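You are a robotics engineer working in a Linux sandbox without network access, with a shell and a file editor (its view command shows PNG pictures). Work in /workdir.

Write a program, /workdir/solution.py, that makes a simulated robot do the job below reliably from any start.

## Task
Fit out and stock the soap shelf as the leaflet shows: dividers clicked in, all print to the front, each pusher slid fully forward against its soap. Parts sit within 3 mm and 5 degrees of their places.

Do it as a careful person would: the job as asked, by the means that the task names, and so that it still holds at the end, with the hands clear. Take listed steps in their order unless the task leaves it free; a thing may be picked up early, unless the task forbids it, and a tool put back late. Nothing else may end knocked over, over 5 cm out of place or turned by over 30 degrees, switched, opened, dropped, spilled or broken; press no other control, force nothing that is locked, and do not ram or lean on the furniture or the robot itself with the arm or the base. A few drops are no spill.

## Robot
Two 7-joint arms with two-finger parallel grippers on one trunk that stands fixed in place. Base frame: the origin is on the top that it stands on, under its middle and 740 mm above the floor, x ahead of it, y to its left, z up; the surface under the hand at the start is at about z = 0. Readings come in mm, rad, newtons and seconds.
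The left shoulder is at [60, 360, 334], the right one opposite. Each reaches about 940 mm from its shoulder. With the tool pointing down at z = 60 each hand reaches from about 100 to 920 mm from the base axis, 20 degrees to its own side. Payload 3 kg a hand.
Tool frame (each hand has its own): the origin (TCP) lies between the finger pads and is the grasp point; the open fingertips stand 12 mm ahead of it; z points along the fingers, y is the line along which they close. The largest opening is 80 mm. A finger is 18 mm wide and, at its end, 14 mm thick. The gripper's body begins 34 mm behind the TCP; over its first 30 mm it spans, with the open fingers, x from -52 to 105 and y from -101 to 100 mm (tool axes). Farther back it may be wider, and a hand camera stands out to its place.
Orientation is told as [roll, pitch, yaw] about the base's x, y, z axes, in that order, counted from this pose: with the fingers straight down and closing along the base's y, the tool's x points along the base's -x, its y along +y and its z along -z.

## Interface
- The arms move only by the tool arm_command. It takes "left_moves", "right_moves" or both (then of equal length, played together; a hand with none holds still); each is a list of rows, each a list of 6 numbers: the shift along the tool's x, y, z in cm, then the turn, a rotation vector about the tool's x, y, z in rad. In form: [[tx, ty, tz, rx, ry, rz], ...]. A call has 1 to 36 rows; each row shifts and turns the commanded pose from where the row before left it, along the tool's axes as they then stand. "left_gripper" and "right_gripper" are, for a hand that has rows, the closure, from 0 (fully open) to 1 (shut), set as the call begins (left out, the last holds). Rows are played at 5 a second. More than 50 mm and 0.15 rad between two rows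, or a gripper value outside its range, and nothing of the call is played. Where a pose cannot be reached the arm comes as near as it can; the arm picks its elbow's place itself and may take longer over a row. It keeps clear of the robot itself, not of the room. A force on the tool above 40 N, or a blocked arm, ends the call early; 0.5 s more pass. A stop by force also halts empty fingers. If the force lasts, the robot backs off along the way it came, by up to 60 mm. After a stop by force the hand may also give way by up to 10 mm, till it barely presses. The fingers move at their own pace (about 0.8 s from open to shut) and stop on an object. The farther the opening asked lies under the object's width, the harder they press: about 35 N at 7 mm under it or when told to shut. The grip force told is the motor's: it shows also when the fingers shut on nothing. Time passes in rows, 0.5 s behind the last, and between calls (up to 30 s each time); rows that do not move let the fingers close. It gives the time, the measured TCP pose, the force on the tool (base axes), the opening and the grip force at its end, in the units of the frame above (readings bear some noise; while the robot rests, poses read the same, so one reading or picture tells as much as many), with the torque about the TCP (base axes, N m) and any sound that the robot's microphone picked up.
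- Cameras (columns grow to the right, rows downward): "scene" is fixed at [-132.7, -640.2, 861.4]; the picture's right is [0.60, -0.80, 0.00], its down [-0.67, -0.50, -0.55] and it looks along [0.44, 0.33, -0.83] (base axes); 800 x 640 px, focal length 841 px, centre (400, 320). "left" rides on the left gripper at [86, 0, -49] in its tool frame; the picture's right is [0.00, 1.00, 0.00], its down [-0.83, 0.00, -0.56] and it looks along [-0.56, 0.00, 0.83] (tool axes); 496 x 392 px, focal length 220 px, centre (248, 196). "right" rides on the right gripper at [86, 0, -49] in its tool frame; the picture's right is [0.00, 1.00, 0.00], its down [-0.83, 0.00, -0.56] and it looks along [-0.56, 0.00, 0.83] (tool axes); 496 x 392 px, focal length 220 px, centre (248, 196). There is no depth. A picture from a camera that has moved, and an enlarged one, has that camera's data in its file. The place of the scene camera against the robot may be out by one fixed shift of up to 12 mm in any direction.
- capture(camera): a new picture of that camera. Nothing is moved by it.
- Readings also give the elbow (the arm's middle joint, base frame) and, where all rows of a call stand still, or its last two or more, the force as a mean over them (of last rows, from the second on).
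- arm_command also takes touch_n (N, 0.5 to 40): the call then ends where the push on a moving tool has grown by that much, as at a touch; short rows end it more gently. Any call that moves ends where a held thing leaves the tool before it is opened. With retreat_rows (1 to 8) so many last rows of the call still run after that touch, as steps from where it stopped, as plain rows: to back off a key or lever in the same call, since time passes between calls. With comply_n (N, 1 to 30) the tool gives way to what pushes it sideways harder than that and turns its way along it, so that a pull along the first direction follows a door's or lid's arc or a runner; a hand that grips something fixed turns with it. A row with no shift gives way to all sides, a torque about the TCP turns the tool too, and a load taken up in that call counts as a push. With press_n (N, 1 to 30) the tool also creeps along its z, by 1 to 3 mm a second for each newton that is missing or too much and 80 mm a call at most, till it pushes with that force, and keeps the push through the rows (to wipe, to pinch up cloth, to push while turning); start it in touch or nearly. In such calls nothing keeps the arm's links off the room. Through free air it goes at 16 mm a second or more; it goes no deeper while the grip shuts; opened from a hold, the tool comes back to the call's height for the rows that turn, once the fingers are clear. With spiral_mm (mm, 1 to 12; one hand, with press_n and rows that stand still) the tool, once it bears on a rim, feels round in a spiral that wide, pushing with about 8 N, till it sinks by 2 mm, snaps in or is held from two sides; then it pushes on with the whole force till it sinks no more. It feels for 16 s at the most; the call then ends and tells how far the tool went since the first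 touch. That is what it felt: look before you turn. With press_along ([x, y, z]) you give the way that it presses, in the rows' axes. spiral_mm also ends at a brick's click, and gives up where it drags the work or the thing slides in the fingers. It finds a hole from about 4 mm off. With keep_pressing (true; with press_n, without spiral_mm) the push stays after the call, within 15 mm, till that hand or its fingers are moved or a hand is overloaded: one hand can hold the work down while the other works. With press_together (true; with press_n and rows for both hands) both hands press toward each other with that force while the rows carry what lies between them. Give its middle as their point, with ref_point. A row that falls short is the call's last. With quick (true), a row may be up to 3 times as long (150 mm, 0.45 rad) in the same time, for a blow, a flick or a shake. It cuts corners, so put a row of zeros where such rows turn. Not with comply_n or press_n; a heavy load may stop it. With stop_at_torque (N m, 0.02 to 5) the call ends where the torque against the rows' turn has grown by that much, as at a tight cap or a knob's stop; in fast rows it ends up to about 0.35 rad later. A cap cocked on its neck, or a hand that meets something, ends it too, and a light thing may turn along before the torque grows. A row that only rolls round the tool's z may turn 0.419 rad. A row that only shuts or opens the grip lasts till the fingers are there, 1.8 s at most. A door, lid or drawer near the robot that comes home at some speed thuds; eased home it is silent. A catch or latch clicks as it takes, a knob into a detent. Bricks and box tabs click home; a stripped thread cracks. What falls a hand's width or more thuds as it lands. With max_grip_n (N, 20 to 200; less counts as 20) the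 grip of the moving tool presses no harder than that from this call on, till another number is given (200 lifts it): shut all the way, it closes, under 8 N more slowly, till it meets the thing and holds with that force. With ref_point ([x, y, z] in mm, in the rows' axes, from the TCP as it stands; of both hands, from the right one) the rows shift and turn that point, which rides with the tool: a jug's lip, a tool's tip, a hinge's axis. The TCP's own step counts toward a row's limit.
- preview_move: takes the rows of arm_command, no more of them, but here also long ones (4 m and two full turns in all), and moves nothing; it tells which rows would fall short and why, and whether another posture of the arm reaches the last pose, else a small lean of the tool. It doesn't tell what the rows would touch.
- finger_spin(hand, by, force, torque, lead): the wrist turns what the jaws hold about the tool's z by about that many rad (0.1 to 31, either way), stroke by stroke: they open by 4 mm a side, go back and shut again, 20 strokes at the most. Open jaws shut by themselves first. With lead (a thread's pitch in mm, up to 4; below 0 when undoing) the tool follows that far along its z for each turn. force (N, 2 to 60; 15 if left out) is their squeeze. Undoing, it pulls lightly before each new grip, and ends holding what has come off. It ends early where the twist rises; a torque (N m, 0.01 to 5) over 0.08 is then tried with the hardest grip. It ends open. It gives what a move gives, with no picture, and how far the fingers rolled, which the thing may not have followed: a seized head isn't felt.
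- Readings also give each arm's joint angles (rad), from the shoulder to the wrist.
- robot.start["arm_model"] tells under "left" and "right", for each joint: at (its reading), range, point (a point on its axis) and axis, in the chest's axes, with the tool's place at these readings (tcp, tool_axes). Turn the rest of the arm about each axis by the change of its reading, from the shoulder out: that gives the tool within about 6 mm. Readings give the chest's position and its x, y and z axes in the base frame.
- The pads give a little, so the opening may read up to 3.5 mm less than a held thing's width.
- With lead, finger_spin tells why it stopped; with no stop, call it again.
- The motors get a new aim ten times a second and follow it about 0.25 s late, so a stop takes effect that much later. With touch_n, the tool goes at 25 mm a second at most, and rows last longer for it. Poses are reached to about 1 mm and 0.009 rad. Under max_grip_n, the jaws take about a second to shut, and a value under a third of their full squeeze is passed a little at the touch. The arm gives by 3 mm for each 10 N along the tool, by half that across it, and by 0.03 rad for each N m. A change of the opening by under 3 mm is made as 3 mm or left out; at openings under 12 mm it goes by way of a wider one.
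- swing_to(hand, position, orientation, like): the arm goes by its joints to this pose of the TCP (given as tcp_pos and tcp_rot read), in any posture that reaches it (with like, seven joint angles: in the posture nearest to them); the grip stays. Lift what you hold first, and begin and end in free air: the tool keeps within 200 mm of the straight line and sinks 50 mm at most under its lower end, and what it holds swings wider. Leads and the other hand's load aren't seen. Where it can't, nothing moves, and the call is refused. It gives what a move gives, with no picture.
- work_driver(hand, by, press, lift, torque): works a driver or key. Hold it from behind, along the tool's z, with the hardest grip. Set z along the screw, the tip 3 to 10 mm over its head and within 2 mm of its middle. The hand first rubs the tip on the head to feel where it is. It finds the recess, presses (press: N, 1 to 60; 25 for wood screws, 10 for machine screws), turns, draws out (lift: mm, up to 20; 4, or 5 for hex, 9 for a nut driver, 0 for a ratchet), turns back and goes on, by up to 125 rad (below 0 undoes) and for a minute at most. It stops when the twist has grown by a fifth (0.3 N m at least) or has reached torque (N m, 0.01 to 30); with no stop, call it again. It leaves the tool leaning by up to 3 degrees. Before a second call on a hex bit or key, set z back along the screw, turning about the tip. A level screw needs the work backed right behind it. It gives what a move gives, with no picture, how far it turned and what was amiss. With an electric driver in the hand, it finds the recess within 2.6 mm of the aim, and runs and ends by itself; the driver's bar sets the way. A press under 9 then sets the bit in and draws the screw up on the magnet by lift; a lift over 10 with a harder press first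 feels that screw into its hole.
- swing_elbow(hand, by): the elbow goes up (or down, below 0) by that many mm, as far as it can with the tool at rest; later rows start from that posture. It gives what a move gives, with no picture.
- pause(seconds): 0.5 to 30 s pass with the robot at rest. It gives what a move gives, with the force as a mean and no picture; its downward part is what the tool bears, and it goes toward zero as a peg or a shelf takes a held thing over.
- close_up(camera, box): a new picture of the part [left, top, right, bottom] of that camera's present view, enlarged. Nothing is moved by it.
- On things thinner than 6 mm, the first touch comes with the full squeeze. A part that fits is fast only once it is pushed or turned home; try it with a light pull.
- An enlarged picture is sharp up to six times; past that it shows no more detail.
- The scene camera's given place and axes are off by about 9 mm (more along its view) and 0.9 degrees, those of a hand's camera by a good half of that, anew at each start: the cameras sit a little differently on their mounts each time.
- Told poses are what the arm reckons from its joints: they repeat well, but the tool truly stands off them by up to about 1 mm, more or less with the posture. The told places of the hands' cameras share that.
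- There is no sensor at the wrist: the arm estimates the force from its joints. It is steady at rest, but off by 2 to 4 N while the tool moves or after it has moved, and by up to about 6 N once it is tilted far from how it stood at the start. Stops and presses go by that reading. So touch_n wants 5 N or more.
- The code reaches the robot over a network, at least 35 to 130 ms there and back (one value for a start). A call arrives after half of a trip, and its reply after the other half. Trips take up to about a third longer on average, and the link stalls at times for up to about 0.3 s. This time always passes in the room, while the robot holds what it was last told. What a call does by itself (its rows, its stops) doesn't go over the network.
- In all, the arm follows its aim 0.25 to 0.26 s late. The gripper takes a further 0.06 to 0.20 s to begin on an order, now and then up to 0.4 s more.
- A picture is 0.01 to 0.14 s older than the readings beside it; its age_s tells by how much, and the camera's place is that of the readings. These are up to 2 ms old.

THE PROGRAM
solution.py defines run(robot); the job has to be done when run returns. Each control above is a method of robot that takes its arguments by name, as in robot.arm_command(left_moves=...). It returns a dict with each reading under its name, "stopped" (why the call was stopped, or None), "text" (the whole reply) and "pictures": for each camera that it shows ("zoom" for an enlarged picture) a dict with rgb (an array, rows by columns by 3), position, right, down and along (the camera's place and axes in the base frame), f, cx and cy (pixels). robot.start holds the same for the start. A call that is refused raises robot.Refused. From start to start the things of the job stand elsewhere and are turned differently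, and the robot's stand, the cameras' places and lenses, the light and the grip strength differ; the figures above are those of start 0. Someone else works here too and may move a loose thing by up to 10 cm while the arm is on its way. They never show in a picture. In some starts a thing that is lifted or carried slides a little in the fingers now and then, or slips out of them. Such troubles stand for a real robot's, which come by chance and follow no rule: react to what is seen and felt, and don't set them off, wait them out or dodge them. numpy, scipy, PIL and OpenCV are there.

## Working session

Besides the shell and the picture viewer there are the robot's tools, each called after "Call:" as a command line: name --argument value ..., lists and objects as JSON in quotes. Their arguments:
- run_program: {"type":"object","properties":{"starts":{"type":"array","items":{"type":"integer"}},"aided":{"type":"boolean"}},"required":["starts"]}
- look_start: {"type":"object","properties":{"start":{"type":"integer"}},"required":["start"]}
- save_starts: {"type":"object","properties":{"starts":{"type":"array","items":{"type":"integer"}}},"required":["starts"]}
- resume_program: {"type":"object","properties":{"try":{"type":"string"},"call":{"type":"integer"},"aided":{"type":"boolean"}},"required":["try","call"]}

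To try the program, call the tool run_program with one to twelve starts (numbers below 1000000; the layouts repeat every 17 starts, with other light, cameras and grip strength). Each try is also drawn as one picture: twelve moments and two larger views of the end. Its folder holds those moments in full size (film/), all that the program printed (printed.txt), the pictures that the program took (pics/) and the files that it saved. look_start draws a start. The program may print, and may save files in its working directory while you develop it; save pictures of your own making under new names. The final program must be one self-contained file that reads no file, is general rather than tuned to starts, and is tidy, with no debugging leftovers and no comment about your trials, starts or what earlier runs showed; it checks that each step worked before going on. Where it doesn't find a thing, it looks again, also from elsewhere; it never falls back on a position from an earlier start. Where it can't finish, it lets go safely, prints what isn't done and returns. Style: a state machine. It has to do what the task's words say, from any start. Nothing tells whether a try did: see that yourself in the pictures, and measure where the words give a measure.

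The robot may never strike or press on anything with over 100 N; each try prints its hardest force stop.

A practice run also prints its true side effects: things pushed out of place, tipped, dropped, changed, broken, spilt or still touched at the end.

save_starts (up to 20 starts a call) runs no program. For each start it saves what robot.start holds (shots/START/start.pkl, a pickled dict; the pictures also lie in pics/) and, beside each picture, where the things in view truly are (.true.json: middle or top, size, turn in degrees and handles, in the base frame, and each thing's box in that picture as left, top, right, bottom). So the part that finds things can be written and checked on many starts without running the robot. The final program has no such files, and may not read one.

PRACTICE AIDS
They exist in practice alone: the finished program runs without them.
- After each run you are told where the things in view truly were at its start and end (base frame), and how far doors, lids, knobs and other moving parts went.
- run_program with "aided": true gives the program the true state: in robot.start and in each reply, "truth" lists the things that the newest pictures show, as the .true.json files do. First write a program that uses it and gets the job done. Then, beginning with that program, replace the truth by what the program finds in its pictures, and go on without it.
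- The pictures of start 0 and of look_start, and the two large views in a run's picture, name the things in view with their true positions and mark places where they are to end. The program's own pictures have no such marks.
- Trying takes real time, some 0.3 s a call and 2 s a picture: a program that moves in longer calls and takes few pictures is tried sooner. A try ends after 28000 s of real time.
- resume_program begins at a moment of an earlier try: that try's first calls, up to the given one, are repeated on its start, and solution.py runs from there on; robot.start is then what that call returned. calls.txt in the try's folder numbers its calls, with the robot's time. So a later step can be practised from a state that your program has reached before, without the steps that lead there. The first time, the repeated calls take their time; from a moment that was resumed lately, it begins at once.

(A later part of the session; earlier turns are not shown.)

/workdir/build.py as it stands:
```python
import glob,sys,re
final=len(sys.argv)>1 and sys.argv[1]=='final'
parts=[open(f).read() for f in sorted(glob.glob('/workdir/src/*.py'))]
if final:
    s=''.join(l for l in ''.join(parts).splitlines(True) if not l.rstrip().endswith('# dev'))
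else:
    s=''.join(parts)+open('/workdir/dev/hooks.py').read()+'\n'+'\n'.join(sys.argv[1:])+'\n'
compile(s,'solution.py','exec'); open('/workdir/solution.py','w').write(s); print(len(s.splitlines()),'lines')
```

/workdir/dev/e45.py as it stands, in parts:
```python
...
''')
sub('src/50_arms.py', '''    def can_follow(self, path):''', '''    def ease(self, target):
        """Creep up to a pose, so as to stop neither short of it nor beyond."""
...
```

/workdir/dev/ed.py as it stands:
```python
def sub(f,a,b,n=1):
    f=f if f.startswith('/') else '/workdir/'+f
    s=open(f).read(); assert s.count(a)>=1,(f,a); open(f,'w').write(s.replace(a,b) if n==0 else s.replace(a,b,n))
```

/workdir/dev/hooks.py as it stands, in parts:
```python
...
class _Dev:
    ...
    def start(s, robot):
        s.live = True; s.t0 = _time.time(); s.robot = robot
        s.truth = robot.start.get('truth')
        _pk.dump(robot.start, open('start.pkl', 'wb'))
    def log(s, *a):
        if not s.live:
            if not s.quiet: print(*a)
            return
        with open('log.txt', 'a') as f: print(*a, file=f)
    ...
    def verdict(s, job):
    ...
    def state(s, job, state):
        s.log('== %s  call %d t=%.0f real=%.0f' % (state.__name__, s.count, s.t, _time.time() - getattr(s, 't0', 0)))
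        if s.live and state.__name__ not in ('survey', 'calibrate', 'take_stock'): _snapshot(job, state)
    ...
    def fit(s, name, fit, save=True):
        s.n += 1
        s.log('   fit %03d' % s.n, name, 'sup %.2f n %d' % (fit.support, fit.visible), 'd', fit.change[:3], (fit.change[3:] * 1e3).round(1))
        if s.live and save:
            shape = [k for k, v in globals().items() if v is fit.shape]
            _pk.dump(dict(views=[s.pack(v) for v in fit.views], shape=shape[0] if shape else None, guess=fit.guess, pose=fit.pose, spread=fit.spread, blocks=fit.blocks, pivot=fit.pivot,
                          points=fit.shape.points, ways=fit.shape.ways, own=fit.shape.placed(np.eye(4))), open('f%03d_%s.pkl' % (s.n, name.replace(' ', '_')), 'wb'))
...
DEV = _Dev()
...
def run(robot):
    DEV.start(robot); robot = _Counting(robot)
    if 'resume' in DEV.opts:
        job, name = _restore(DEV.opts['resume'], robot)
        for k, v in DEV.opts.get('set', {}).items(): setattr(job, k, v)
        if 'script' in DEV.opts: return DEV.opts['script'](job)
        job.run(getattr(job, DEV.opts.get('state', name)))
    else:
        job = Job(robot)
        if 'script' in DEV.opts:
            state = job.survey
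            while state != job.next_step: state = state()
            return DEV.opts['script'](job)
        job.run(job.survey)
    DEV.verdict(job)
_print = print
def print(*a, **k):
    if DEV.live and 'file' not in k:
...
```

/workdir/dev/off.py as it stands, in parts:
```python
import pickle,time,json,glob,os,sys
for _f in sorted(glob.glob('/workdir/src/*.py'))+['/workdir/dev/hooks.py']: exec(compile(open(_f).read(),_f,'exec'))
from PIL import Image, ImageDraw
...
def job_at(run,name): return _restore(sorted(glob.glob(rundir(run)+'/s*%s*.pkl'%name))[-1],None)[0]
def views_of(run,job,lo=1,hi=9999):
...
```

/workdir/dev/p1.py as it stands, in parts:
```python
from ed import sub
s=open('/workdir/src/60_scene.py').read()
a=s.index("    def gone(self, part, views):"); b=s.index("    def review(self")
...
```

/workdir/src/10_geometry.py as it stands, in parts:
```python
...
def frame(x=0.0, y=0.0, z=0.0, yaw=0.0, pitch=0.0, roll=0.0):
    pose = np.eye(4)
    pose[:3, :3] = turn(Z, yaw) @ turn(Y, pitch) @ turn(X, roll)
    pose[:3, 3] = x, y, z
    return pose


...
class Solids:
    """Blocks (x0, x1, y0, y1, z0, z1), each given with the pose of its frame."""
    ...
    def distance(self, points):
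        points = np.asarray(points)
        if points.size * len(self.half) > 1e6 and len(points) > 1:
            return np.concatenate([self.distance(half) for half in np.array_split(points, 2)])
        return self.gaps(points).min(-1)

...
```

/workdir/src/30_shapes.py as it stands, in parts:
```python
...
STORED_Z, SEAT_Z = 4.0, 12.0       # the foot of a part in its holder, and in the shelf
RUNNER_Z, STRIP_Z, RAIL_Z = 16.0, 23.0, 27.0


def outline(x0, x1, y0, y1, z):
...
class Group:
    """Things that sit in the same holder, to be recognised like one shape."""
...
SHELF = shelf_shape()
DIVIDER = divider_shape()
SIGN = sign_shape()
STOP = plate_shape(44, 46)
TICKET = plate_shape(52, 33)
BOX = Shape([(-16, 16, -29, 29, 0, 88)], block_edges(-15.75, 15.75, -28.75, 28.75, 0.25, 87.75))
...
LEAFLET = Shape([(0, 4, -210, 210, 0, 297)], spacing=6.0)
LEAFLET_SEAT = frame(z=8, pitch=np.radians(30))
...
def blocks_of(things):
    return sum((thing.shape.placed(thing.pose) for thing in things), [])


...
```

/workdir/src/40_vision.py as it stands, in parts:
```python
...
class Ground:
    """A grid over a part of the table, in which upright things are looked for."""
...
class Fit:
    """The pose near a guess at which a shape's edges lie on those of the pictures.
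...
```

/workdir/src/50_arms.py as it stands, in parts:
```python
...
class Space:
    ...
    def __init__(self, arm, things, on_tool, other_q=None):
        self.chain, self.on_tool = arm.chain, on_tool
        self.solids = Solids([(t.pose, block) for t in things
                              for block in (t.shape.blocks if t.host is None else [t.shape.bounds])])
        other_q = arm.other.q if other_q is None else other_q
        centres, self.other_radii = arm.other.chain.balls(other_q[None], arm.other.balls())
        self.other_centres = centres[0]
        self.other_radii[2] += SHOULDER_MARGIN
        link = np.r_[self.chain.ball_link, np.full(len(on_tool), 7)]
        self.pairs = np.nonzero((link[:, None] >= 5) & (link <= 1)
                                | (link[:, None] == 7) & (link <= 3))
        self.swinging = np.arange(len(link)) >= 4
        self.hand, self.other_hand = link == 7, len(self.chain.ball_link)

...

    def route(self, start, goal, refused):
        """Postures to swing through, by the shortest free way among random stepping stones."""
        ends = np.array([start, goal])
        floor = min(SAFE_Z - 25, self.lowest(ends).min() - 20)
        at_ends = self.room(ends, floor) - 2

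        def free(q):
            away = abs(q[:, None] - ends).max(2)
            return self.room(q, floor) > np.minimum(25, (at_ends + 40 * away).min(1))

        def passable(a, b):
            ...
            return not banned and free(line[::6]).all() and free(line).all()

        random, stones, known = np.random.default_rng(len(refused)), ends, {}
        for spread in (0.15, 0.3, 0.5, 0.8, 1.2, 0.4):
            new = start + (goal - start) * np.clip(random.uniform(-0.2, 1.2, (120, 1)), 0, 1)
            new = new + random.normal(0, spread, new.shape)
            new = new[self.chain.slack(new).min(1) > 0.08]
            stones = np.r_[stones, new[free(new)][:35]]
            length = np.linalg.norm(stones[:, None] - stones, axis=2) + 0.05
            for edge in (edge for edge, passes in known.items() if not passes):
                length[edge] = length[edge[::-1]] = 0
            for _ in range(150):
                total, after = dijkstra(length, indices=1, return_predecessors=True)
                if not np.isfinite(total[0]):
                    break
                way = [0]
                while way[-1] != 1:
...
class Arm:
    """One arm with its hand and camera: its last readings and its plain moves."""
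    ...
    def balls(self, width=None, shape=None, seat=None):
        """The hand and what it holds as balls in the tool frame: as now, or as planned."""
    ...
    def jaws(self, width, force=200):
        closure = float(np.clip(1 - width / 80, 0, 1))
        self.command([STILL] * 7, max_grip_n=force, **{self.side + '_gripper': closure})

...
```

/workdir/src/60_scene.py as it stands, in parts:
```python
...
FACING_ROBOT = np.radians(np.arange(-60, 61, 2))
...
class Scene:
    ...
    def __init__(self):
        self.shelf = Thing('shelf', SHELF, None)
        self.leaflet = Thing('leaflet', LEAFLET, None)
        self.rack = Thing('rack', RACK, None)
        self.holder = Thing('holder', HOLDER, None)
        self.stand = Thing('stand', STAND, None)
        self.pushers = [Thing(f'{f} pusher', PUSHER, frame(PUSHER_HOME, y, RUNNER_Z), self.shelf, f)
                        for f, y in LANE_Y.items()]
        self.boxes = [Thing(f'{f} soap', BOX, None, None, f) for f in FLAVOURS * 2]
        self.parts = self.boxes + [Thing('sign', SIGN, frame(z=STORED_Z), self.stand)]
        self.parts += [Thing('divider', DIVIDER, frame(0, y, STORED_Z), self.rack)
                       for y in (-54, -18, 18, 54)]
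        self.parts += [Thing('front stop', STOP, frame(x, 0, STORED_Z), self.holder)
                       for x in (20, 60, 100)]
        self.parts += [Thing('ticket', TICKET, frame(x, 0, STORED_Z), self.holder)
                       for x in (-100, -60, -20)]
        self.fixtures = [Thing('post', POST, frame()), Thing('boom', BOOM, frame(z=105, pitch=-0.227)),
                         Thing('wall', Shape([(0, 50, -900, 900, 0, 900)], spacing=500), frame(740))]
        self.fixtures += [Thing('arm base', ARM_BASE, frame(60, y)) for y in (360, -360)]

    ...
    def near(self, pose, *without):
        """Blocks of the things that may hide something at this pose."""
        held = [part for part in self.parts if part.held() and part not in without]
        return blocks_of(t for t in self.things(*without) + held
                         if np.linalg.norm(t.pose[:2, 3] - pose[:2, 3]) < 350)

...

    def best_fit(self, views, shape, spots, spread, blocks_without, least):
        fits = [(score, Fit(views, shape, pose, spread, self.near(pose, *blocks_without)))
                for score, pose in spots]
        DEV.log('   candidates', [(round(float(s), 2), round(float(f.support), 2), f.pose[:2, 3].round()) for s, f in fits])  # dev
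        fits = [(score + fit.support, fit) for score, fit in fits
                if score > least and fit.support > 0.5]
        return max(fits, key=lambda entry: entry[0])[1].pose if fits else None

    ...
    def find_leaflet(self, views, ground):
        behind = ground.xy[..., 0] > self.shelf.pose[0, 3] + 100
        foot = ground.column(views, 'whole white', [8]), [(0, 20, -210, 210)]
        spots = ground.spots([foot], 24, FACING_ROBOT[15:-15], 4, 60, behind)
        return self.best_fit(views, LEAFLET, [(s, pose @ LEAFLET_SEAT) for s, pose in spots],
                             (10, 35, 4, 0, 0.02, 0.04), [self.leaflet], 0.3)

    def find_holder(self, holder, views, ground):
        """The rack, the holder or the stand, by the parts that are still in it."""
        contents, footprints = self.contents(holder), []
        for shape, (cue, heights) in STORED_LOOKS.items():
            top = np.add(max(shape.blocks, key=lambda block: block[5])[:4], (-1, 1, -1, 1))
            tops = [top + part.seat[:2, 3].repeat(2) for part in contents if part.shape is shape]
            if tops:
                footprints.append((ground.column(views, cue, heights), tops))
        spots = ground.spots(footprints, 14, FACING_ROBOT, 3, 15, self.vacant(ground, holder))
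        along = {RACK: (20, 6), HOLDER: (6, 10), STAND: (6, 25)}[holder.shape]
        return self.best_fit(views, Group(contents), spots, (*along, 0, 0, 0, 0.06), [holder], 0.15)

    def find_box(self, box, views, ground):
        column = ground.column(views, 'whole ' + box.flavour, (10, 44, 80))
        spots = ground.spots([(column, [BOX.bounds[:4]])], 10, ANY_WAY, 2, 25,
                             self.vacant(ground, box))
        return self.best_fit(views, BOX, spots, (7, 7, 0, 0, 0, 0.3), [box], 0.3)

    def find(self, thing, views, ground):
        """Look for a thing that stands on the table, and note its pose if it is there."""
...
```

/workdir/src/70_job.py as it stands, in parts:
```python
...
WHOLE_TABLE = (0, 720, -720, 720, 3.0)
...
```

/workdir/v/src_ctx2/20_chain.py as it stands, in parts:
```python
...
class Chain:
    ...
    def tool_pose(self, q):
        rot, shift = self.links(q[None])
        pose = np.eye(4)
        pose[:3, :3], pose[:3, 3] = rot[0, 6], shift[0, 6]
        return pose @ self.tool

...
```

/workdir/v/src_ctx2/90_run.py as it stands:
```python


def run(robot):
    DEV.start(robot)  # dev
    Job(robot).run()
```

```bash
cd /workdir/dev; cat hooks.py | sed -n '1,26p;36,76p;84,104p;125,140p' | cut -c1-220; cat ed.py; cat ../src/45_fallen.py; cat ../src/90_run.py
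```

```text
import pickle as _pk, time as _time, os as _os
from PIL import Image as _Image, ImageDraw as _Draw
np.set_printoptions(precision=2, suppress=True, linewidth=200)
class _Dev:
    n = 0; t = 0.0; truth = None; live = False; calls = 0; opts = {}; quiet = False
    def start(s, robot):
        s.live = True; s.t0 = _time.time(); s.robot = robot
        s.truth = robot.start.get('truth')
        _pk.dump(robot.start, open('start.pkl', 'wb'))
    def log(s, *a):
        if not s.live:
            if not s.quiet: print(*a)
            return
        with open('log.txt', 'a') as f: print(*a, file=f)
    def reply(s, arm, r):
        s.t = r['time_s']; s.calls += 1
        keep = [l for l in r['text'].split('\n') if not l.startswith(('left_', 'right_', 'time_s', 'chest', 'left joints', 'right joints')) and l.strip()]
        s.text = ' | '.join(keep)
    def glide(s, arm, target, stopped, options):
        e = arm.pose[:3, 3] - target[:3, 3]; r = Rotation.from_matrix(arm.pose[:3, :3] @ target[:3, :3].T).as_rotvec() * 1e3
        s.log('    glide', arm.side[0], target[:3, 3].round(1), 'err', e.round(1), r.round(), 'F', arm.force.round(), 'w', arm.width, options or '', s.text.replace('the force on the tool changed by as much as was asked',
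    def swing(s, arm, q, pose, stopped):
        dq = abs(arm.q - q).max()
        if dq > 0.05 or stopped or len(s.text) > 150: s.log('    swing', arm.side[0], pose[:3, 3].round(), q, 'dq %.2f' % dq, stopped or '', s.text[:250])
        for step in job.steps:
            for pl in step:
                if pl.shape is PUSHER: continue
                kind = {DIVIDER: 'divider', STOP: 'front stop', SIGN: 'sign', BOX: '%s soap box' % pl.flavour, TICKET: '%s soap ticket' % pl.flavour}[pl.shape]
                seat = pl.seat.copy()
                if pl.shape is BOX: seat[0, 3] = -56 if 'first' in pl.name else -24
                want = apply(shelf @ seat, pl.shape.middle); c = [t for t in T if kind in t['name'] and 'centre' in t]
                t = min(c, key=lambda t: np.linalg.norm(t['centre'] - want)) if c else None
                if t is None or np.linalg.norm(t['centre'] - want) > 25: out.append(pl.name + ' ?'); continue
                d = t['centre'] - want; yaw = (t['yaw'] + 90 - np.degrees(yaw_of(shelf)) + 180) % 360 - 180
                if pl.shape in (DIVIDER, STOP): yaw = (yaw + 90) % 180 - 90
                if np.linalg.norm(d) > 2.4 or t['tilt'] > 3 or abs(yaw) > 3: out.append('%s %s tilt %s yaw %.0f' % (pl.name, d.round(1), t['tilt'], yaw))
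        s.log('VERDICT', out)
    def state(s, job, state):
        s.log('== %s  call %d t=%.0f real=%.0f' % (state.__name__, s.count, s.t, _time.time() - getattr(s, 't0', 0)))
        if s.live and state.__name__ not in ('survey', 'calibrate', 'take_stock'): _snapshot(job, state)
    def found(s, thing, pose):
        if pose is not None and thing.shape in (DIVIDER, STOP, SIGN, BOX, TICKET) and thing.seat is not None: s.held(thing)
        s.log('  found', thing.name, None if pose is None else (pose[:3, 3].round(1), round(float(np.degrees(yaw_of(pose))), 1)))
    def pack(s, v):
        return dict(rgb=v.rgb, tool=v.tool, f=v.f, centre=v.centre, hands=v.hands, mount=v.camera.mount, table=v.camera.table)
    def fit(s, name, fit, save=True):
        s.n += 1
        s.log('   fit %03d' % s.n, name, 'sup %.2f n %d' % (fit.support, fit.visible), 'd', fit.change[:3], (fit.change[3:] * 1e3).round(1))
        if s.live and save:
            shape = [k for k, v in globals().items() if v is fit.shape]
            _pk.dump(dict(views=[s.pack(v) for v in fit.views], shape=shape[0] if shape else None, guess=fit.guess, pose=fit.pose, spread=fit.spread, blocks=fit.blocks, pivot=fit.pivot,
                          points=fit.shape.points, ways=fit.shape.ways, own=fit.shape.placed(np.eye(4))), open('f%03d_%s.pkl' % (s.n, name.replace(' ', '_')), 'wb'))
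    def true_of(s, part):
        kind = {DIVIDER: 'divider', STOP: 'front stop', SIGN: 'sign', BOX: '%s soap box' % part.flavour, TICKET: '%s soap ticket' % part.flavour}[part.shape]
        c = [t for t in s.truth or [] if kind in t['name'] and 'centre' in t]
        return min(c, key=lambda t: np.linalg.norm(t['centre'] - part.middle())) if c else None
    def held(s, part):
        t = s.true_of(part)
        if t:
            d = (t['centre'] - part.middle()) @ part.pose[:3, :3]
            s.log('   TRUE', part.name, 'd', d.round(1), 'tilt', t['tilt'], 'believed %.1f' % np.degrees(np.arccos(min(1, part.pose[2, 2]))), 'OFF' if np.linalg.norm(d) > 2.5 else '')
    def offset(s, job): return np.eye(4)
    def look(s, name, job, arm, part, pose):
        if s.opts.get('looks'):
            s.fit(name, Fit([arm.look(apply(pose, part.shape.corners))], part.shape, pose, (2, 2, 1, .02, .02, .02), job.scene.near(pose, part), pivot=(inverse(pose) @ arm.pose)[:3, 3]))
class _Counting:
    def __init__(s, robot): s._r = robot; s.start = robot.start; s.Refused = robot.Refused
    def __getattr__(s, name):
        f = getattr(s._r, name)
        def call(*a, **k):
            DEV.count += 1
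            r = f(*a, **k)
            if 'truth' in r and r['truth']: DEV.truth = r['truth']
            return r
        return call
DEV.count = 0
def _named():
    return {id(v): k for k, v in globals().items() if isinstance(v, (type, Shape)) and not k.startswith('_') and getattr(v, '__module__', '').split('.')[0] not in ('scipy', 'builtins')}
def _snapshot(job, state):
    names = _named()
    class P(_pk.Pickler):
        def persistent_id(s, o):
            if isinstance(o, _Counting): return 'ROBOT'
            if isinstance(o, View): return 'NONE'
            return names.get(id(o))
    with open('s%04d_%s.pkl' % (DEV.count, state.__name__), 'wb') as f: P(f).dump((job, state.__name__, DEV.count, DEV.n))
_print = print
def print(*a, **k):
    if DEV.live and 'file' not in k:
        DEV.log('PRINT', *a)
        if not str(a[0]).endswith('trying again'): _print(*a)
    else: _print(*a, **k)
def sub(f,a,b,n=1):
    f=f if f.startswith('/') else '/workdir/'+f
    s=open(f).read(); assert s.count(a)>=1,(f,a); open(f,'w').write(s.replace(a,b) if n==0 else s.replace(a,b,n))


AGAINST = -1.2                     # the vote of a pixel that does not look like the part


def paints_of(thing):
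    """The paints that a thing shows, its own first."""
    return {DIVIDER: ['white', 'slate'], STOP: ['slate', 'white'], SIGN: ['red', 'white', 'rose'],
            BOX: [thing.flavour, 'white', 'slate'], TICKET: [thing.flavour, 'white'],
            PUSHER: ['orange', 'red'], RACK: [], HOLDER: [], STAND: []
            }.get(thing.shape, ['white', 'slate'])


def likeness(view, part):
    """A picture of how much each pixel looks like a part's paint, or like the pale print on it."""
    paint = view.cue(paints_of(part)[0])
    if part.shape not in PRINTS:
        return paint
    return np.maximum(paint, view.cue('pale') * cv2.dilate(paint, np.ones((15, 15), np.uint8)))


class Hunt:
    """The search for a part in any pose, by the patches of its paint that nothing else explains."""

    def __init__(self, views, part, things):
        self.views, self.shape = views, part.shape
        self.blocks = blocks_of(things)
        self.maps = [self.votes(view, part, things) for view in views]

    def votes(self, view, part, things):
        """Pictures of the known things' depth, and of what speaks for (+1) or against the part."""
        paint, owners = paints_of(part)[0], [t for t in things for _ in t.shape.blocks]
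        depth, number = view.render(self.blocks + view.hands)
        hands = len(view.hands)
        alike = [paint in paints_of(t) for t in owners] + [True] * hands + [False]
        printed = [t.shape in (LEAFLET, ARM_BASE) or (t.shape, t.flavour) == (BOX, paint) for t in owners]
        printed = np.array(printed + [False] * (hands + 1))
        surface = np.array([k + 1 if t.shape is SHELF else 0 for k, t in enumerate(owners)]
                           + [0] * (hands + 1))
        patches = view.patches()
        counts = np.zeros((patches.max() + 1, len(surface)))
        np.add.at(counts, (patches, surface[number]), np.array(alike)[number])
        explained = counts.max(1) > 0.75 * np.bincount(patches.ravel())
        nearest = ndimage.distance_transform_edt(patches == 0, return_indices=True)[1]
        news = np.float32(~explained[patches[tuple(nearest)]] & ~printed[number])
        own = view.cue(paint)
        if part.shape in (BOX, TICKET, SIGN):
            print_on_it = cv2.dilate(own * news, np.ones((15, 15), np.uint8)) * view.cue('white')
            own = np.maximum(view.cue('whole ' + paint), print_on_it)
        return cv2.erode(depth, np.ones((3, 3), np.uint8)), own * (1 - AGAINST * news) + AGAINST

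    def lookup(self, k, local, votes):
        """The votes at points in a camera's frame, and whether the points are in sight."""
        view, z = self.views[k], np.maximum(local[..., 2], 1)
        u, v = ((local[..., j] * np.float32(view.f) / z + np.float32(view.centre[j] + 0.5)) for j in (0, 1))
        inside = (u > 0) & (u < view.size[0]) & (v > 0) & (v < view.size[1])
        pixel = np.int32(v * inside) * view.size[0] + np.int32(u * inside)
        return votes.ravel()[pixel], inside & (z < self.maps[k][0].ravel()[pixel] + 3)

    def blurred(self, width, around):
        """The pictures of the votes, smoothed over so many mm at that point."""
        return [cv2.GaussianBlur(votes, (0, 0), np.clip(
                    width * view.f / np.linalg.norm(around - view.pose[:3, 3]), 0.5, 12))
                for view, (_, votes) in zip(self.views, self.maps)]

    def seeds(self, around, reach, count):
        """The points in space that most of the views speak for."""
        grid = np.mgrid[-reach:reach:7, -reach:reach:7, 2:120:9].reshape(3, -1).T + around * (1, 1, 0)
        total, seen = np.zeros((2, len(grid)))
        for k, votes in enumerate(self.blurred(5, around)):
            vote, sight = self.lookup(k, np.float32(apply(inverse(self.views[k].pose), grid)), votes)
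            total, seen = total + vote * sight, seen + sight
        worth, found = (total + AGAINST) / (seen + 1), []
        for _ in range(count):
            best = grid[worth.argmax()]
            found.append(best)
            worth[np.linalg.norm(grid - best, axis=1) < 28] = -9
        return np.array(found)

    def worth(self, rots, middles, blurred, solids):
        """How much the votes speak for each pose, less for hiding, sinking in or floating."""
        points, normals = self.shape.skin
        points, total, shown = points - np.float32(self.shape.middle), 0, 0
        normals = normals / (len(blurred) * abs(normals).sum(0).max() / 2)
        for k, votes in enumerate(blurred):
            seat = np.float32(inverse(self.views[k].pose))
            turned, shifts = (seat[:3, :3] @ rots).swapaxes(1, 2), np.float32(apply(seat, middles))
            area = np.maximum(-times(turned, unit(shifts)) @ normals.T, 0)
            vote, sight = self.lookup(k, points @ turned + shifts[:, None], votes)
            total, shown = total + (area * vote * sight).sum(1), shown + (area * sight).sum(1)
        outer = np.r_[points[::6], np.float32(self.shape.corners - self.shape.middle) * 0.9]
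        outer = outer @ rots.swapaxes(1, 2) + middles[:, None]
        gap = np.minimum(solids.distance(outer), outer[..., 2])
        return (total - 0.3 * ramp(shown, 0.1, 0)
                - 0.03 * np.clip(-gap, 0, 3).mean(1) - 0.01 * np.maximum(gap.min(1) - 5, 0))

    def roam(self, seed, solids):
        """Poses that start in all attitudes at a seed and improve by ever smaller random steps."""
        random, size = np.random.default_rng(0), np.linalg.norm(self.shape.high - self.shape.low)
        square = Rotation.create_group('O').as_matrix()[random.integers(24, size=1600)]
        rots = np.float32(np.r_[turn(Z, random.uniform(0, 7, 1600)) @ square,
                                Rotation.from_quat(random.normal(size=(800, 4))).as_matrix()])
        middles = np.float32(seed + random.normal(0, size / 8, (2400, 3)) * (1, 1, 0.3))
        for scale in (1, 0.8, 0.6, 0.45, 0.3, 0.2, 0.15, 0.1, 0.05, 0.03):
            keep, brood = int(3 + 40 * scale), int(min(30 / scale, 100))
            blurred = self.blurred(4 * scale, seed)
            best = np.argsort(-self.worth(rots, middles, blurred, solids))[:keep]
            noise = random.normal(0, scale, (keep * brood, 6)) * (random.random((keep * brood, 6)) < 0.5)
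            noise[::brood] = 0
            turns = np.float32(Rotation.from_rotvec(noise[:, 3:] * 0.35).as_matrix())
            rots = turns @ rots[best].repeat(brood, 0)
            middles = middles[best].repeat(brood, 0) + np.float32(noise[:, :3] * size / 7)
            worth = self.worth(rots, middles, blurred, solids).reshape(keep, brood)
            best = worth.argmax(1) + brood * np.arange(keep)
            rots, middles = rots[best], middles[best]
        poses = np.tile(np.eye(4), (len(rots), 1, 1))
        poses[:, :3, :3], poses[:, :3, 3] = orthonormal(np.float64(rots)), middles
        return list(poses @ frame(*-self.shape.middle))

    def run(self, around, reach, guesses):
        """The likeliest pose near a point or at one of the guesses, or None if none is likely."""
        shape, seeds = self.shape, self.seeds(around, reach, 4)
        spots = np.array([*seeds, *(pose[:3, 3] for pose in guesses)])
        near = Solids(self.blocks).gaps(spots).min(0) < np.linalg.norm(shape.high - shape.low)
        solids = Solids([TABLE] + list(itertools.compress(self.blocks, near)))
        poses = [pose for seed in seeds for pose in self.roam(seed, solids)[:2]]
        if shape is STOP:
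            poses += [pose @ frame(y=23, z=23, roll=np.pi / 2) for pose in poses[::2]]
        fits = [Fit(self.views, shape, pose, (5, 5, 5, 0.12, 0.12, 0.12), self.blocks, shape.middle)
                for pose in poses + guesses]
        poses = np.float32([fit.pose @ frame(*shape.middle) for fit in fits])
        worth = self.worth(poses[:, :3, :3], poses[:, :3, 3], self.blurred(0.3, seeds[0]), solids)
        support = np.array([fit.support for fit in fits])
        best = (worth + support * ramp(worth, 0, 0.05)).argmax()
        DEV.log('   hunt', [(round(float(s), 2), round(float(f), 2)) for s, f in zip(worth, support)])  # dev
        DEV.fit('hunt', fits[best])  # dev
        return fits[best].pose if worth[best] > 0.02 and support[best] > 0.65 - worth[best] / 5 else None


def run(robot):
    job = Job(robot)
    job.run(job.survey)
```

```bash
cd /workdir/dev; sed -n 60,119p ../src/20_chain.py; grep -n "class Solids" -A45 ../src/10_geometry.py
```

```text
    def tool_pose(self, q):
        rot, shift = self.links(q[None])
        pose = np.eye(4)
        pose[:3, :3], pose[:3, 3] = rot[0, 6], shift[0, 6]
        return pose @ self.tool

    def balls(self, q, on_tool):
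        """Centres and radii of the arm's balls, followed by those given in the tool frame."""
        rot, shift = self.links(q)
        link = np.r_[self.ball_link, np.full(len(on_tool), 6)]
        centre = np.r_[self.ball_centre, apply(self.tool, on_tool[:, :3])]
        return times(rot[:, link], centre) + shift[:, link], np.r_[self.ball_radius, on_tool[:, 3]]

    def solve(self, pose, count=120):
        """All postures that reach a pose, for so many angles of the last joint."""
        s, e, w, k = self.point[1], self.point[3], self.point[4], self.axis
        last = np.linspace(self.low[6], self.high[6], count) - self.at[6]
        moved = pose @ inverse(self.tool)
        undo = turn(k[6], -last)
        rot = moved[:3, :3] @ undo
        shift = apply(moved, self.point[6] - undo @ self.point[6])
        fore, upper = w - e, s - e
        cos = fore @ fore + upper @ upper - ((rot @ w + shift - s) ** 2).sum(1)
        cos /= 2 * np.linalg.norm(fore) * np.linalg.norm(upper)
        t4 = angle_about(k[3], fore, upper) - np.arccos(np.where(abs(cos) <= 1, cos, np.nan))
        elbow = turn(k[3], t4)
        found = []
        for wrist, shoulder in itertools.product((1, -1), repeat=2):
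            t5, t6 = two_turns(k[4], k[5], times(rot.swapaxes(1, 2), s - shift) - w,
                               times(elbow.swapaxes(1, 2), upper) - fore, wrist)
            arm = rot @ (elbow @ turn(k[4], t5) @ turn(k[5], t6)).swapaxes(1, 2)
            t1, t2 = two_turns(k[0], k[1], np.tile(k[2], (count, 1)), arm @ k[2], shoulder)
            rest = (turn(k[0], t1) @ turn(k[1], t2)).swapaxes(1, 2) @ arm
            t3 = angle_about(k[2], k[3], rest @ k[3])
            found.append(np.column_stack([t1, t2, t3, t4, t5, t6, last]) + self.at)
        q = np.concatenate(found)
        q = q[np.isfinite(q).all(1)]
        middle = (self.low + self.high) / 2
        q = (q - middle + np.pi) % (2 * np.pi) - np.pi + middle
        return q[self.slack(q).min(1) > 0]

    def slack(self, q):
        return np.minimum(q - self.low, self.high - q)

    def follow(self, q, pose):
        """The postures that rows lead to from q, by the least motion, and which of them arrive."""
        for _ in range(6):
            rot, shift = self.links(q)
            tip = rot[:, 6] @ self.tool[:3, 3] + shift[:, 6]
            off = pose[:3, :3] @ (rot[:, 6] @ self.tool[:3, :3]).swapaxes(1, 2)
            error = np.c_[(pose[:3, 3] - tip) / 1000, (off - off.swapaxes(1, 2))[:, (2, 0, 1), (1, 2, 0)] / 2]
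            if abs(error).max() < 2e-4:
                break
            axes = times(rot, self.axis)
            levers = tip[:, None] - times(rot, self.point) - shift
            jac = np.concatenate([np.cross(axes, levers) / 1000, axes], 2)
            square = jac.swapaxes(1, 2) @ jac + 1e-5 * np.eye(6)
            q = q + (jac @ np.linalg.solve(square, error[..., None]))[..., 0]
        return q, abs(error).max(1) < 1e-3

97:class Solids:
98-    """Blocks (x0, x1, y0, y1, z0, z1), each given with the pose of its frame."""
99-
100-    def __init__(self, posed_blocks):
101-        poses = np.array([inverse(pose) for pose, _ in posed_blocks], np.float32)
102-        blocks = np.array([block for _, block in posed_blocks], np.float32)
103-        self.rot = poses[:, :3, :3].reshape(-1, 3).T
104-        self.shift = (poses[:, :3, 3] - (blocks[:, 0::2] + blocks[:, 1::2]) / 2)
105-        self.half = (blocks[:, 1::2] - blocks[:, 0::2]) / 2
106-
107-    def local(self, points):
108-        flat = np.asarray(points, np.float32) @ self.rot
109-        return flat.reshape(*flat.shape[:-1], len(self.half), 3) + self.shift
110-
111-    def gaps(self, points):
112-        """Signed distance of each point from each block."""
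113-        x, y, z = np.moveaxis(abs(self.local(points)) - self.half, -1, 0)
114-        outside = np.maximum(x, 0) ** 2 + np.maximum(y, 0) ** 2 + np.maximum(z, 0) ** 2
115-        return np.sqrt(outside) + np.minimum(np.maximum(np.maximum(x, y), z), 0)
116-
117-    def distance(self, points):
118-        points = np.asarray(points)
119-        if points.size * len(self.half) > 1e6 and len(points) > 1:
120-            return np.concatenate([self.distance(half) for half in np.array_split(points, 2)])
121-        return self.gaps(points).min(-1)
122-
123-    def hide(self, points, eye):
124-        """Which of the points cannot be seen from the eye."""
125-        start = self.local(points)
126-        ray = self.local(eye) - start
127-        ray[abs(ray) < 1e-6] = 1e-6
128-        a, b = (0.3 - self.half - start) / ray, (self.half - 0.3 - start) / ray
129-        enter, leave = np.minimum(a, b).max(-1), np.maximum(a, b).min(-1)
130-        return ((leave > np.maximum(enter, 0)) & (enter < 1)).any(-1)
131-
```

```bash
cd /workdir/dev; cat > e60.py <<'E'
from ed import sub
sub('src/60_scene.py','''    def best_fit(self, views, shape, spots, spread, blocks_without, least):
        fits = [(score, Fit(views, shape, pose, spread, self.near(pose, *blocks_without)))
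                for score, pose in spots]''','''    def best_fit(self, views, thing, shape, spots, spread, least_score, least_support=0.5):
        """Of the spots where a thing's paint is seen, the pose at which its edges fit best too."""
        fits = [(score, Fit(views, shape, pose, spread, self.near(pose, thing))) for score, pose in spots]''')
sub('src/60_scene.py','if score > least and fit.support > 0.5]','if score > least_score and fit.support > least_support]')
sub('src/60_scene.py','''        behind = ground.xy[..., 0] > self.shelf.pose[0, 3] + 100
''','''        behind = (ground.xy[..., 0] > self.shelf.pose[0, 3] + 100) & (ground.xy[..., 0] < WALL_X - 110)
''')
sub('src/60_scene.py','''24, FACING_ROBOT[15:-15], 4, 60, behind)
        return self.best_fit(views, LEAFLET, [(s, pose @ LEAFLET_SEAT) for s, pose in spots],
                             (10, 35, 4, 0, 0.02, 0.04), [self.leaflet], 0.3)''','''24, FACING_ROBOT[15:-15], 3, 60, behind)
        return self.best_fit(views, self.leaflet, LEAFLET, [(s, pose @ LEAFLET_SEAT) for s, pose in spots],
                             (10, 35, 4, 0, 0.02, 0.04), 0.3, 0.25)''')
sub('src/60_scene.py','self.best_fit(views, Group(contents), spots, (*along, 0, 0, 0, 0.06), [holder], 0.15)','self.best_fit(views, holder, Group(contents), spots, (*along, 0, 0, 0, 0.06), 0.15)')
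sub('src/60_scene.py','self.best_fit(views, BOX, spots, (7, 7, 0, 0, 0, 0.3), [box], 0.3)','self.best_fit(views, box, BOX, spots, (7, 7, 0, 0, 0, 0.3), 0.3)')
sub('src/60_scene.py','spacing=500), frame(740))]','spacing=500), frame(WALL_X))]')
sub('src/30_shapes.py','RUNNER_Z, STRIP_Z, RAIL_Z = 16.0, 23.0, 27.0\n','RUNNER_Z, STRIP_Z, RAIL_Z = 16.0, 23.0, 27.0\nWALL_X = 740.0\n')
sub('src/50_arms.py','''        other_q = arm.other.q if other_q is None else other_q
''','''        self.shunned = blocks_of(t for t in things if t.shape is SHELF and arm.load)
        other_q = arm.other.q if other_q is None else other_q
''')
sub('src/50_arms.py','''    def route(self, start, goal, refused):
        """Postures to swing through, by the shortest free way among random stepping stones."""
''','''    def lengths(self, starts, goal):
        """How long the swings from some postures to one are. With a load, over the shelf counts more."""
        lengths = np.linalg.norm(starts - goal, axis=1)
        if self.shunned:
            q = np.linspace(starts, goal, 11)[1:-1].reshape(-1, 7)
            below = self.chain.balls(q, np.zeros((1, 4)))[0][:, -1] * (1, 1, 0)
            lengths *= 1 + 4 * (Solids(self.shunned).distance(below) < 15).reshape(9, -1).mean(0)
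        return lengths + 0.1

    def route(self, start, goal, refused):
        """Postures to swing through, by the shortest free way among random stepping stones."""
''')
sub('src/50_arms.py','length = np.linalg.norm(stones[:, None] - stones, axis=2) + 0.05','length = np.array([self.lengths(stones, stone) for stone in stones])')
E
python3 e60.py; cat >> hooks.py <<'E'
_swing = Arm.swing
def _swing_drop(self, q, pose):
    o = DEV.opts.get('drop'); part = self.load
    if o and part is not None and DEV.live and getattr(DEV, 'now', '') in ('carry', 'hand_over'):
        if not hasattr(DEV, 'rng'): DEV.rng = np.random.default_rng(int(abs(DEV.robot.start['pictures']['scene']['position'][0]) * 10) + o.get('seed', 0)); DEV.dropped = set()
        kind = {DIVIDER: 'divider', STOP: 'stop', SIGN: 'sign', BOX: 'box', TICKET: 'ticket'}[part.shape]
        if kind not in DEV.dropped and DEV.rng.random() < o.get(kind, 0) * min(1, abs(q - self.q).max() / 0.9):
            DEV.dropped.add(kind); mid = self.q + (q - self.q) * DEV.rng.uniform(0.1, 0.9)
            _swing(self, mid, self.chain.tool_pose(mid))
            DEV.log('INJECTED DROP', part.name, self.pose[:3, 3].round())
            self.jaws(self.grip.width + 8); self.jaws(0)
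    _swing(self, q, pose)
Arm.swing = _swing_drop
E
python3 - <<'E'
from ed import sub
sub('dev/hooks.py',"        s.log('== %s  call","        s.now = state.__name__\n        s.log('== %s  call")
E
cat > t47.py <<'E'
from off import *
job=job_at('041_start64','give_up')
views=views_of('041_start64',job)
s=job.scene; g=Ground(*WHOLE_TABLE)
s.find(s.leaflet,views[:16],g)
E
python3 t47.py; cat t9.py
```

```text
   candidates [(0.45, 0.49, array([ 493., -103.])), (0.36, 0.34, array([ 493., -178.])), (0.36, 0.39, array([503., -54.]))]
  found leaflet (array([ 492.8, -102.9,    8.7]), -3.2)
from fake import *
DEV.quiet=True
def setup(lay):
    job=Job(Fake(lay)); sc=job.scene; T=LAY[str(lay)]['things']
    P=lambda t: frame(*t['centre'][:2],0,np.radians(t['yaw']+90))
    c=np.array([(350,-150),(350,-50),(350,-150),(350,-150),(300,-200),(350,150),(300,-200),(350,-150),(350,-50),(350,150),(350,50),(350,-50),(350,-150),(350,50),(350,50),(350,0),(350,150)][lay])
    sc.shelf.seat=frame(*c)
    L=[(562,-123,1.7),(544,-42,.7),(500,-202,5),(526,-276,0),(502,-177,-2.6),(506,39,0),(465,-329,-1.5),(515,-306,1.7),(548,-47,-1),(506,92,-3),(558,61,-1.5),(528,-116,0),(517,-227,-10),(492,-97,-3),(545,-41,-.6),(507,-89,-5),(544,58,2.3)][lay]
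    sc.leaflet.seat=frame(L[0],L[1],0,np.radians(L[2]))@LEAFLET_SEAT
    sc.stand.seat=P([t for t in T if 'sign' in t['name']][0])
    d=max([t for t in T if t['name']=='divider'],key=lambda t:t['centre'][1]); sc.rack.seat=P(d)@frame(y=-54)
    sc.holder.seat=P([t for t in T if t['name']=='ocean soap ticket'][0])@frame(100)
    for f in FLAVOURS:
        for b,t in zip([b for b in sc.boxes if b.flavour==f],[t for t in T if t['name']==f+' soap box']): b.seat=P(t)
    for p,f in zip([p for p in sc.parts if p.shape is TICKET],('ocean','rose','lemon')): p.flavour=f; p.name=f+' ticket'
    for a in job.arms: a.glide(raised(a.pose,400-a.pose[2,3]))
    for arm in sorted(job.arms, key=lambda a: -a.outward * a.pose[1, 3]): job.park(arm)
    job.unseen=[]; job.outlooks=None
    return job
def blind(job):
    """perfect senses"""
    sc=job.scene
    for a in job.arms:
        a.look=lambda *x,**k: None
    sc.sight=lambda h,*a: h.pose; sc.sight_part=lambda *a: True; sc.pose_of=lambda p,*a: p.pose
    sc.sight_load=lambda *a,**k: None; sc.pose_in_air=lambda p,g,*a: g
    def close_on(arm,grip,pose,old=job.close_on):
        arm.robot.stop_at=grip.width; r=old(arm,grip,pose); arm.robot.stop_at=0; return r
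    job.close_on=close_on
def one(job,out):
    """one part, from choose to release"""
    sc=job.scene; st=job.choose; trail=[]; t0=time.time()
    try:
        for n in range(40):
            if st==job.insert: break
            nx=st()
            if nx==job.grasp or nx==job.hand_over or nx==job.insert: trail.append('%s %s %.1f%s%s'%(job.leg.arm.side[0],job.leg.grip.label,job.leg.cost,' s%d'%job.leg.short if job.leg.short else '',' low%d'%job.leg.lift if 0<job.leg.lift<100 else ''))
            elif (st,nx) in ((job.approach,job.choose),(job.carry,job.hold),(job.hand_over,job.hold)) and not (st==job.hand_over and job.busy is job.leg.arm): trail.append('NOWAY '+st.__name__)
            st=nx
        arm=job.busy; arm.load=None; job.place.fill(job.part,sc.shelf); job.part.last_seen=[]; arm.jaws(job.leg.opening)
        if len(trail)>2 or job.leg.grip.cost+job.leg.cost>6 or 'low' in str(trail) or time.time()-t0>15: out.append('%s: %s %.0fs'%(job.part.name,trail,time.time()-t0))
        return True
    except (Trouble,Stuck) as e:
        pl=job.wanted[0]; p=next(p for p in sc.parts if pl.takes(p) and p.host is not sc.shelf); out.append('FAIL %s %s %s %.0fs'%(e,trail,None if p.seat is None else p.pose[:2,3],time.time()-t0)); pl.fill(p,sc.shelf)
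        for a in job.arms: a.load=None
        if os.environ.get('TB'): import traceback; traceback.print_exc(); pickle.dump([a.q for a in job.arms],open('/tmp/q.pkl','wb')); print([a.q for a in job.arms],[a.pose[:3,3] for a in job.arms]); sys.exit()
        for b in sc.lost(): b.seat=b.last_seen[-1]; b.last_seen=[]
        job.back_off()
        return False
def pushed(job):
    sc=job.scene
    for pl in job.wanted: pl.fill(next(p for p in sc.pushers if pl.takes(p)),sc.shelf)
    for b in sc.boxes: b.seat[0,3]=LANE_FRONT + (16 if b.seat[0, 3] < -30 else 48)
if __name__=='__main__':
  for lay in map(int,sys.argv[1:]):
    job=setup(lay); blind(job); t0=time.time(); out=[]
    while True:
        st=job.next_step()
        if st==job.inspect: break
        if st==job.push: pushed(job); continue
        one(job,out)
    print(lay,'%.0fs hops %d'%(time.time()-t0,job.arms[0].robot.hops),'\n    '.join(['']+out),flush=True)
```

```bash
cd /workdir/dev; python3 - <<'E'
from ed import sub
sub('dev/hooks.py',"    DEV.verdict(job)\n","    DEV.verdict(job)\n    if 'drop' in DEV.opts: raise SystemError('probe')\n")
E
export OMP_NUM_THREADS=1 OPENBLAS_NUM_THREADS=1; (python3 t9.py 14 5 > /tmp/a.txt 2>&1 &  python3 t9.py 2 13 > /tmp/b.txt 2>&1; wait); cut -c1-200 /tmp/a.txt /tmp/b.txt; cd ..; python3 build.py "DEV.opts=dict(drop=dict(box=.25,divider=.15,stop=.25,ticket=.2,sign=.6))"
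```

```text
14 48s hops 130 
    lemon soap: ['r Z/y o24 l-12 a0 0.2', 'l z/X o24 l0 a0 0.0', 'r Z/x o17 l0 a0 0.8', 'r Z/x o17 l0 a0 0.8'] 6s
5 54s hops 136 
2 48s hops 129 
    rose ticket: ['r Z/y o9 l10 a0 2.9', 'r Z/y o9 l10 a0 1.9'] 17s
    ocean ticket: ['r Z/y o9 l10 a0 2.7 low62', 'r Z/y o9 l10 a0 3.7'] 9s
    lemon ticket: ['r Z/y o5 l0 a0 2.2', 'r Z/y o5 l0 a0 5.4 s6'] 9s
13 39s hops 131 
    rose soap: ['r Z/y o24 l-36 a0 0.8', 'l z/X o24 l0 a0 0.0', 'r Z/x o17 l0 a0 0.8', 'r Z/x o17 l0 a0 0.8'] 6s
2741 lines
```

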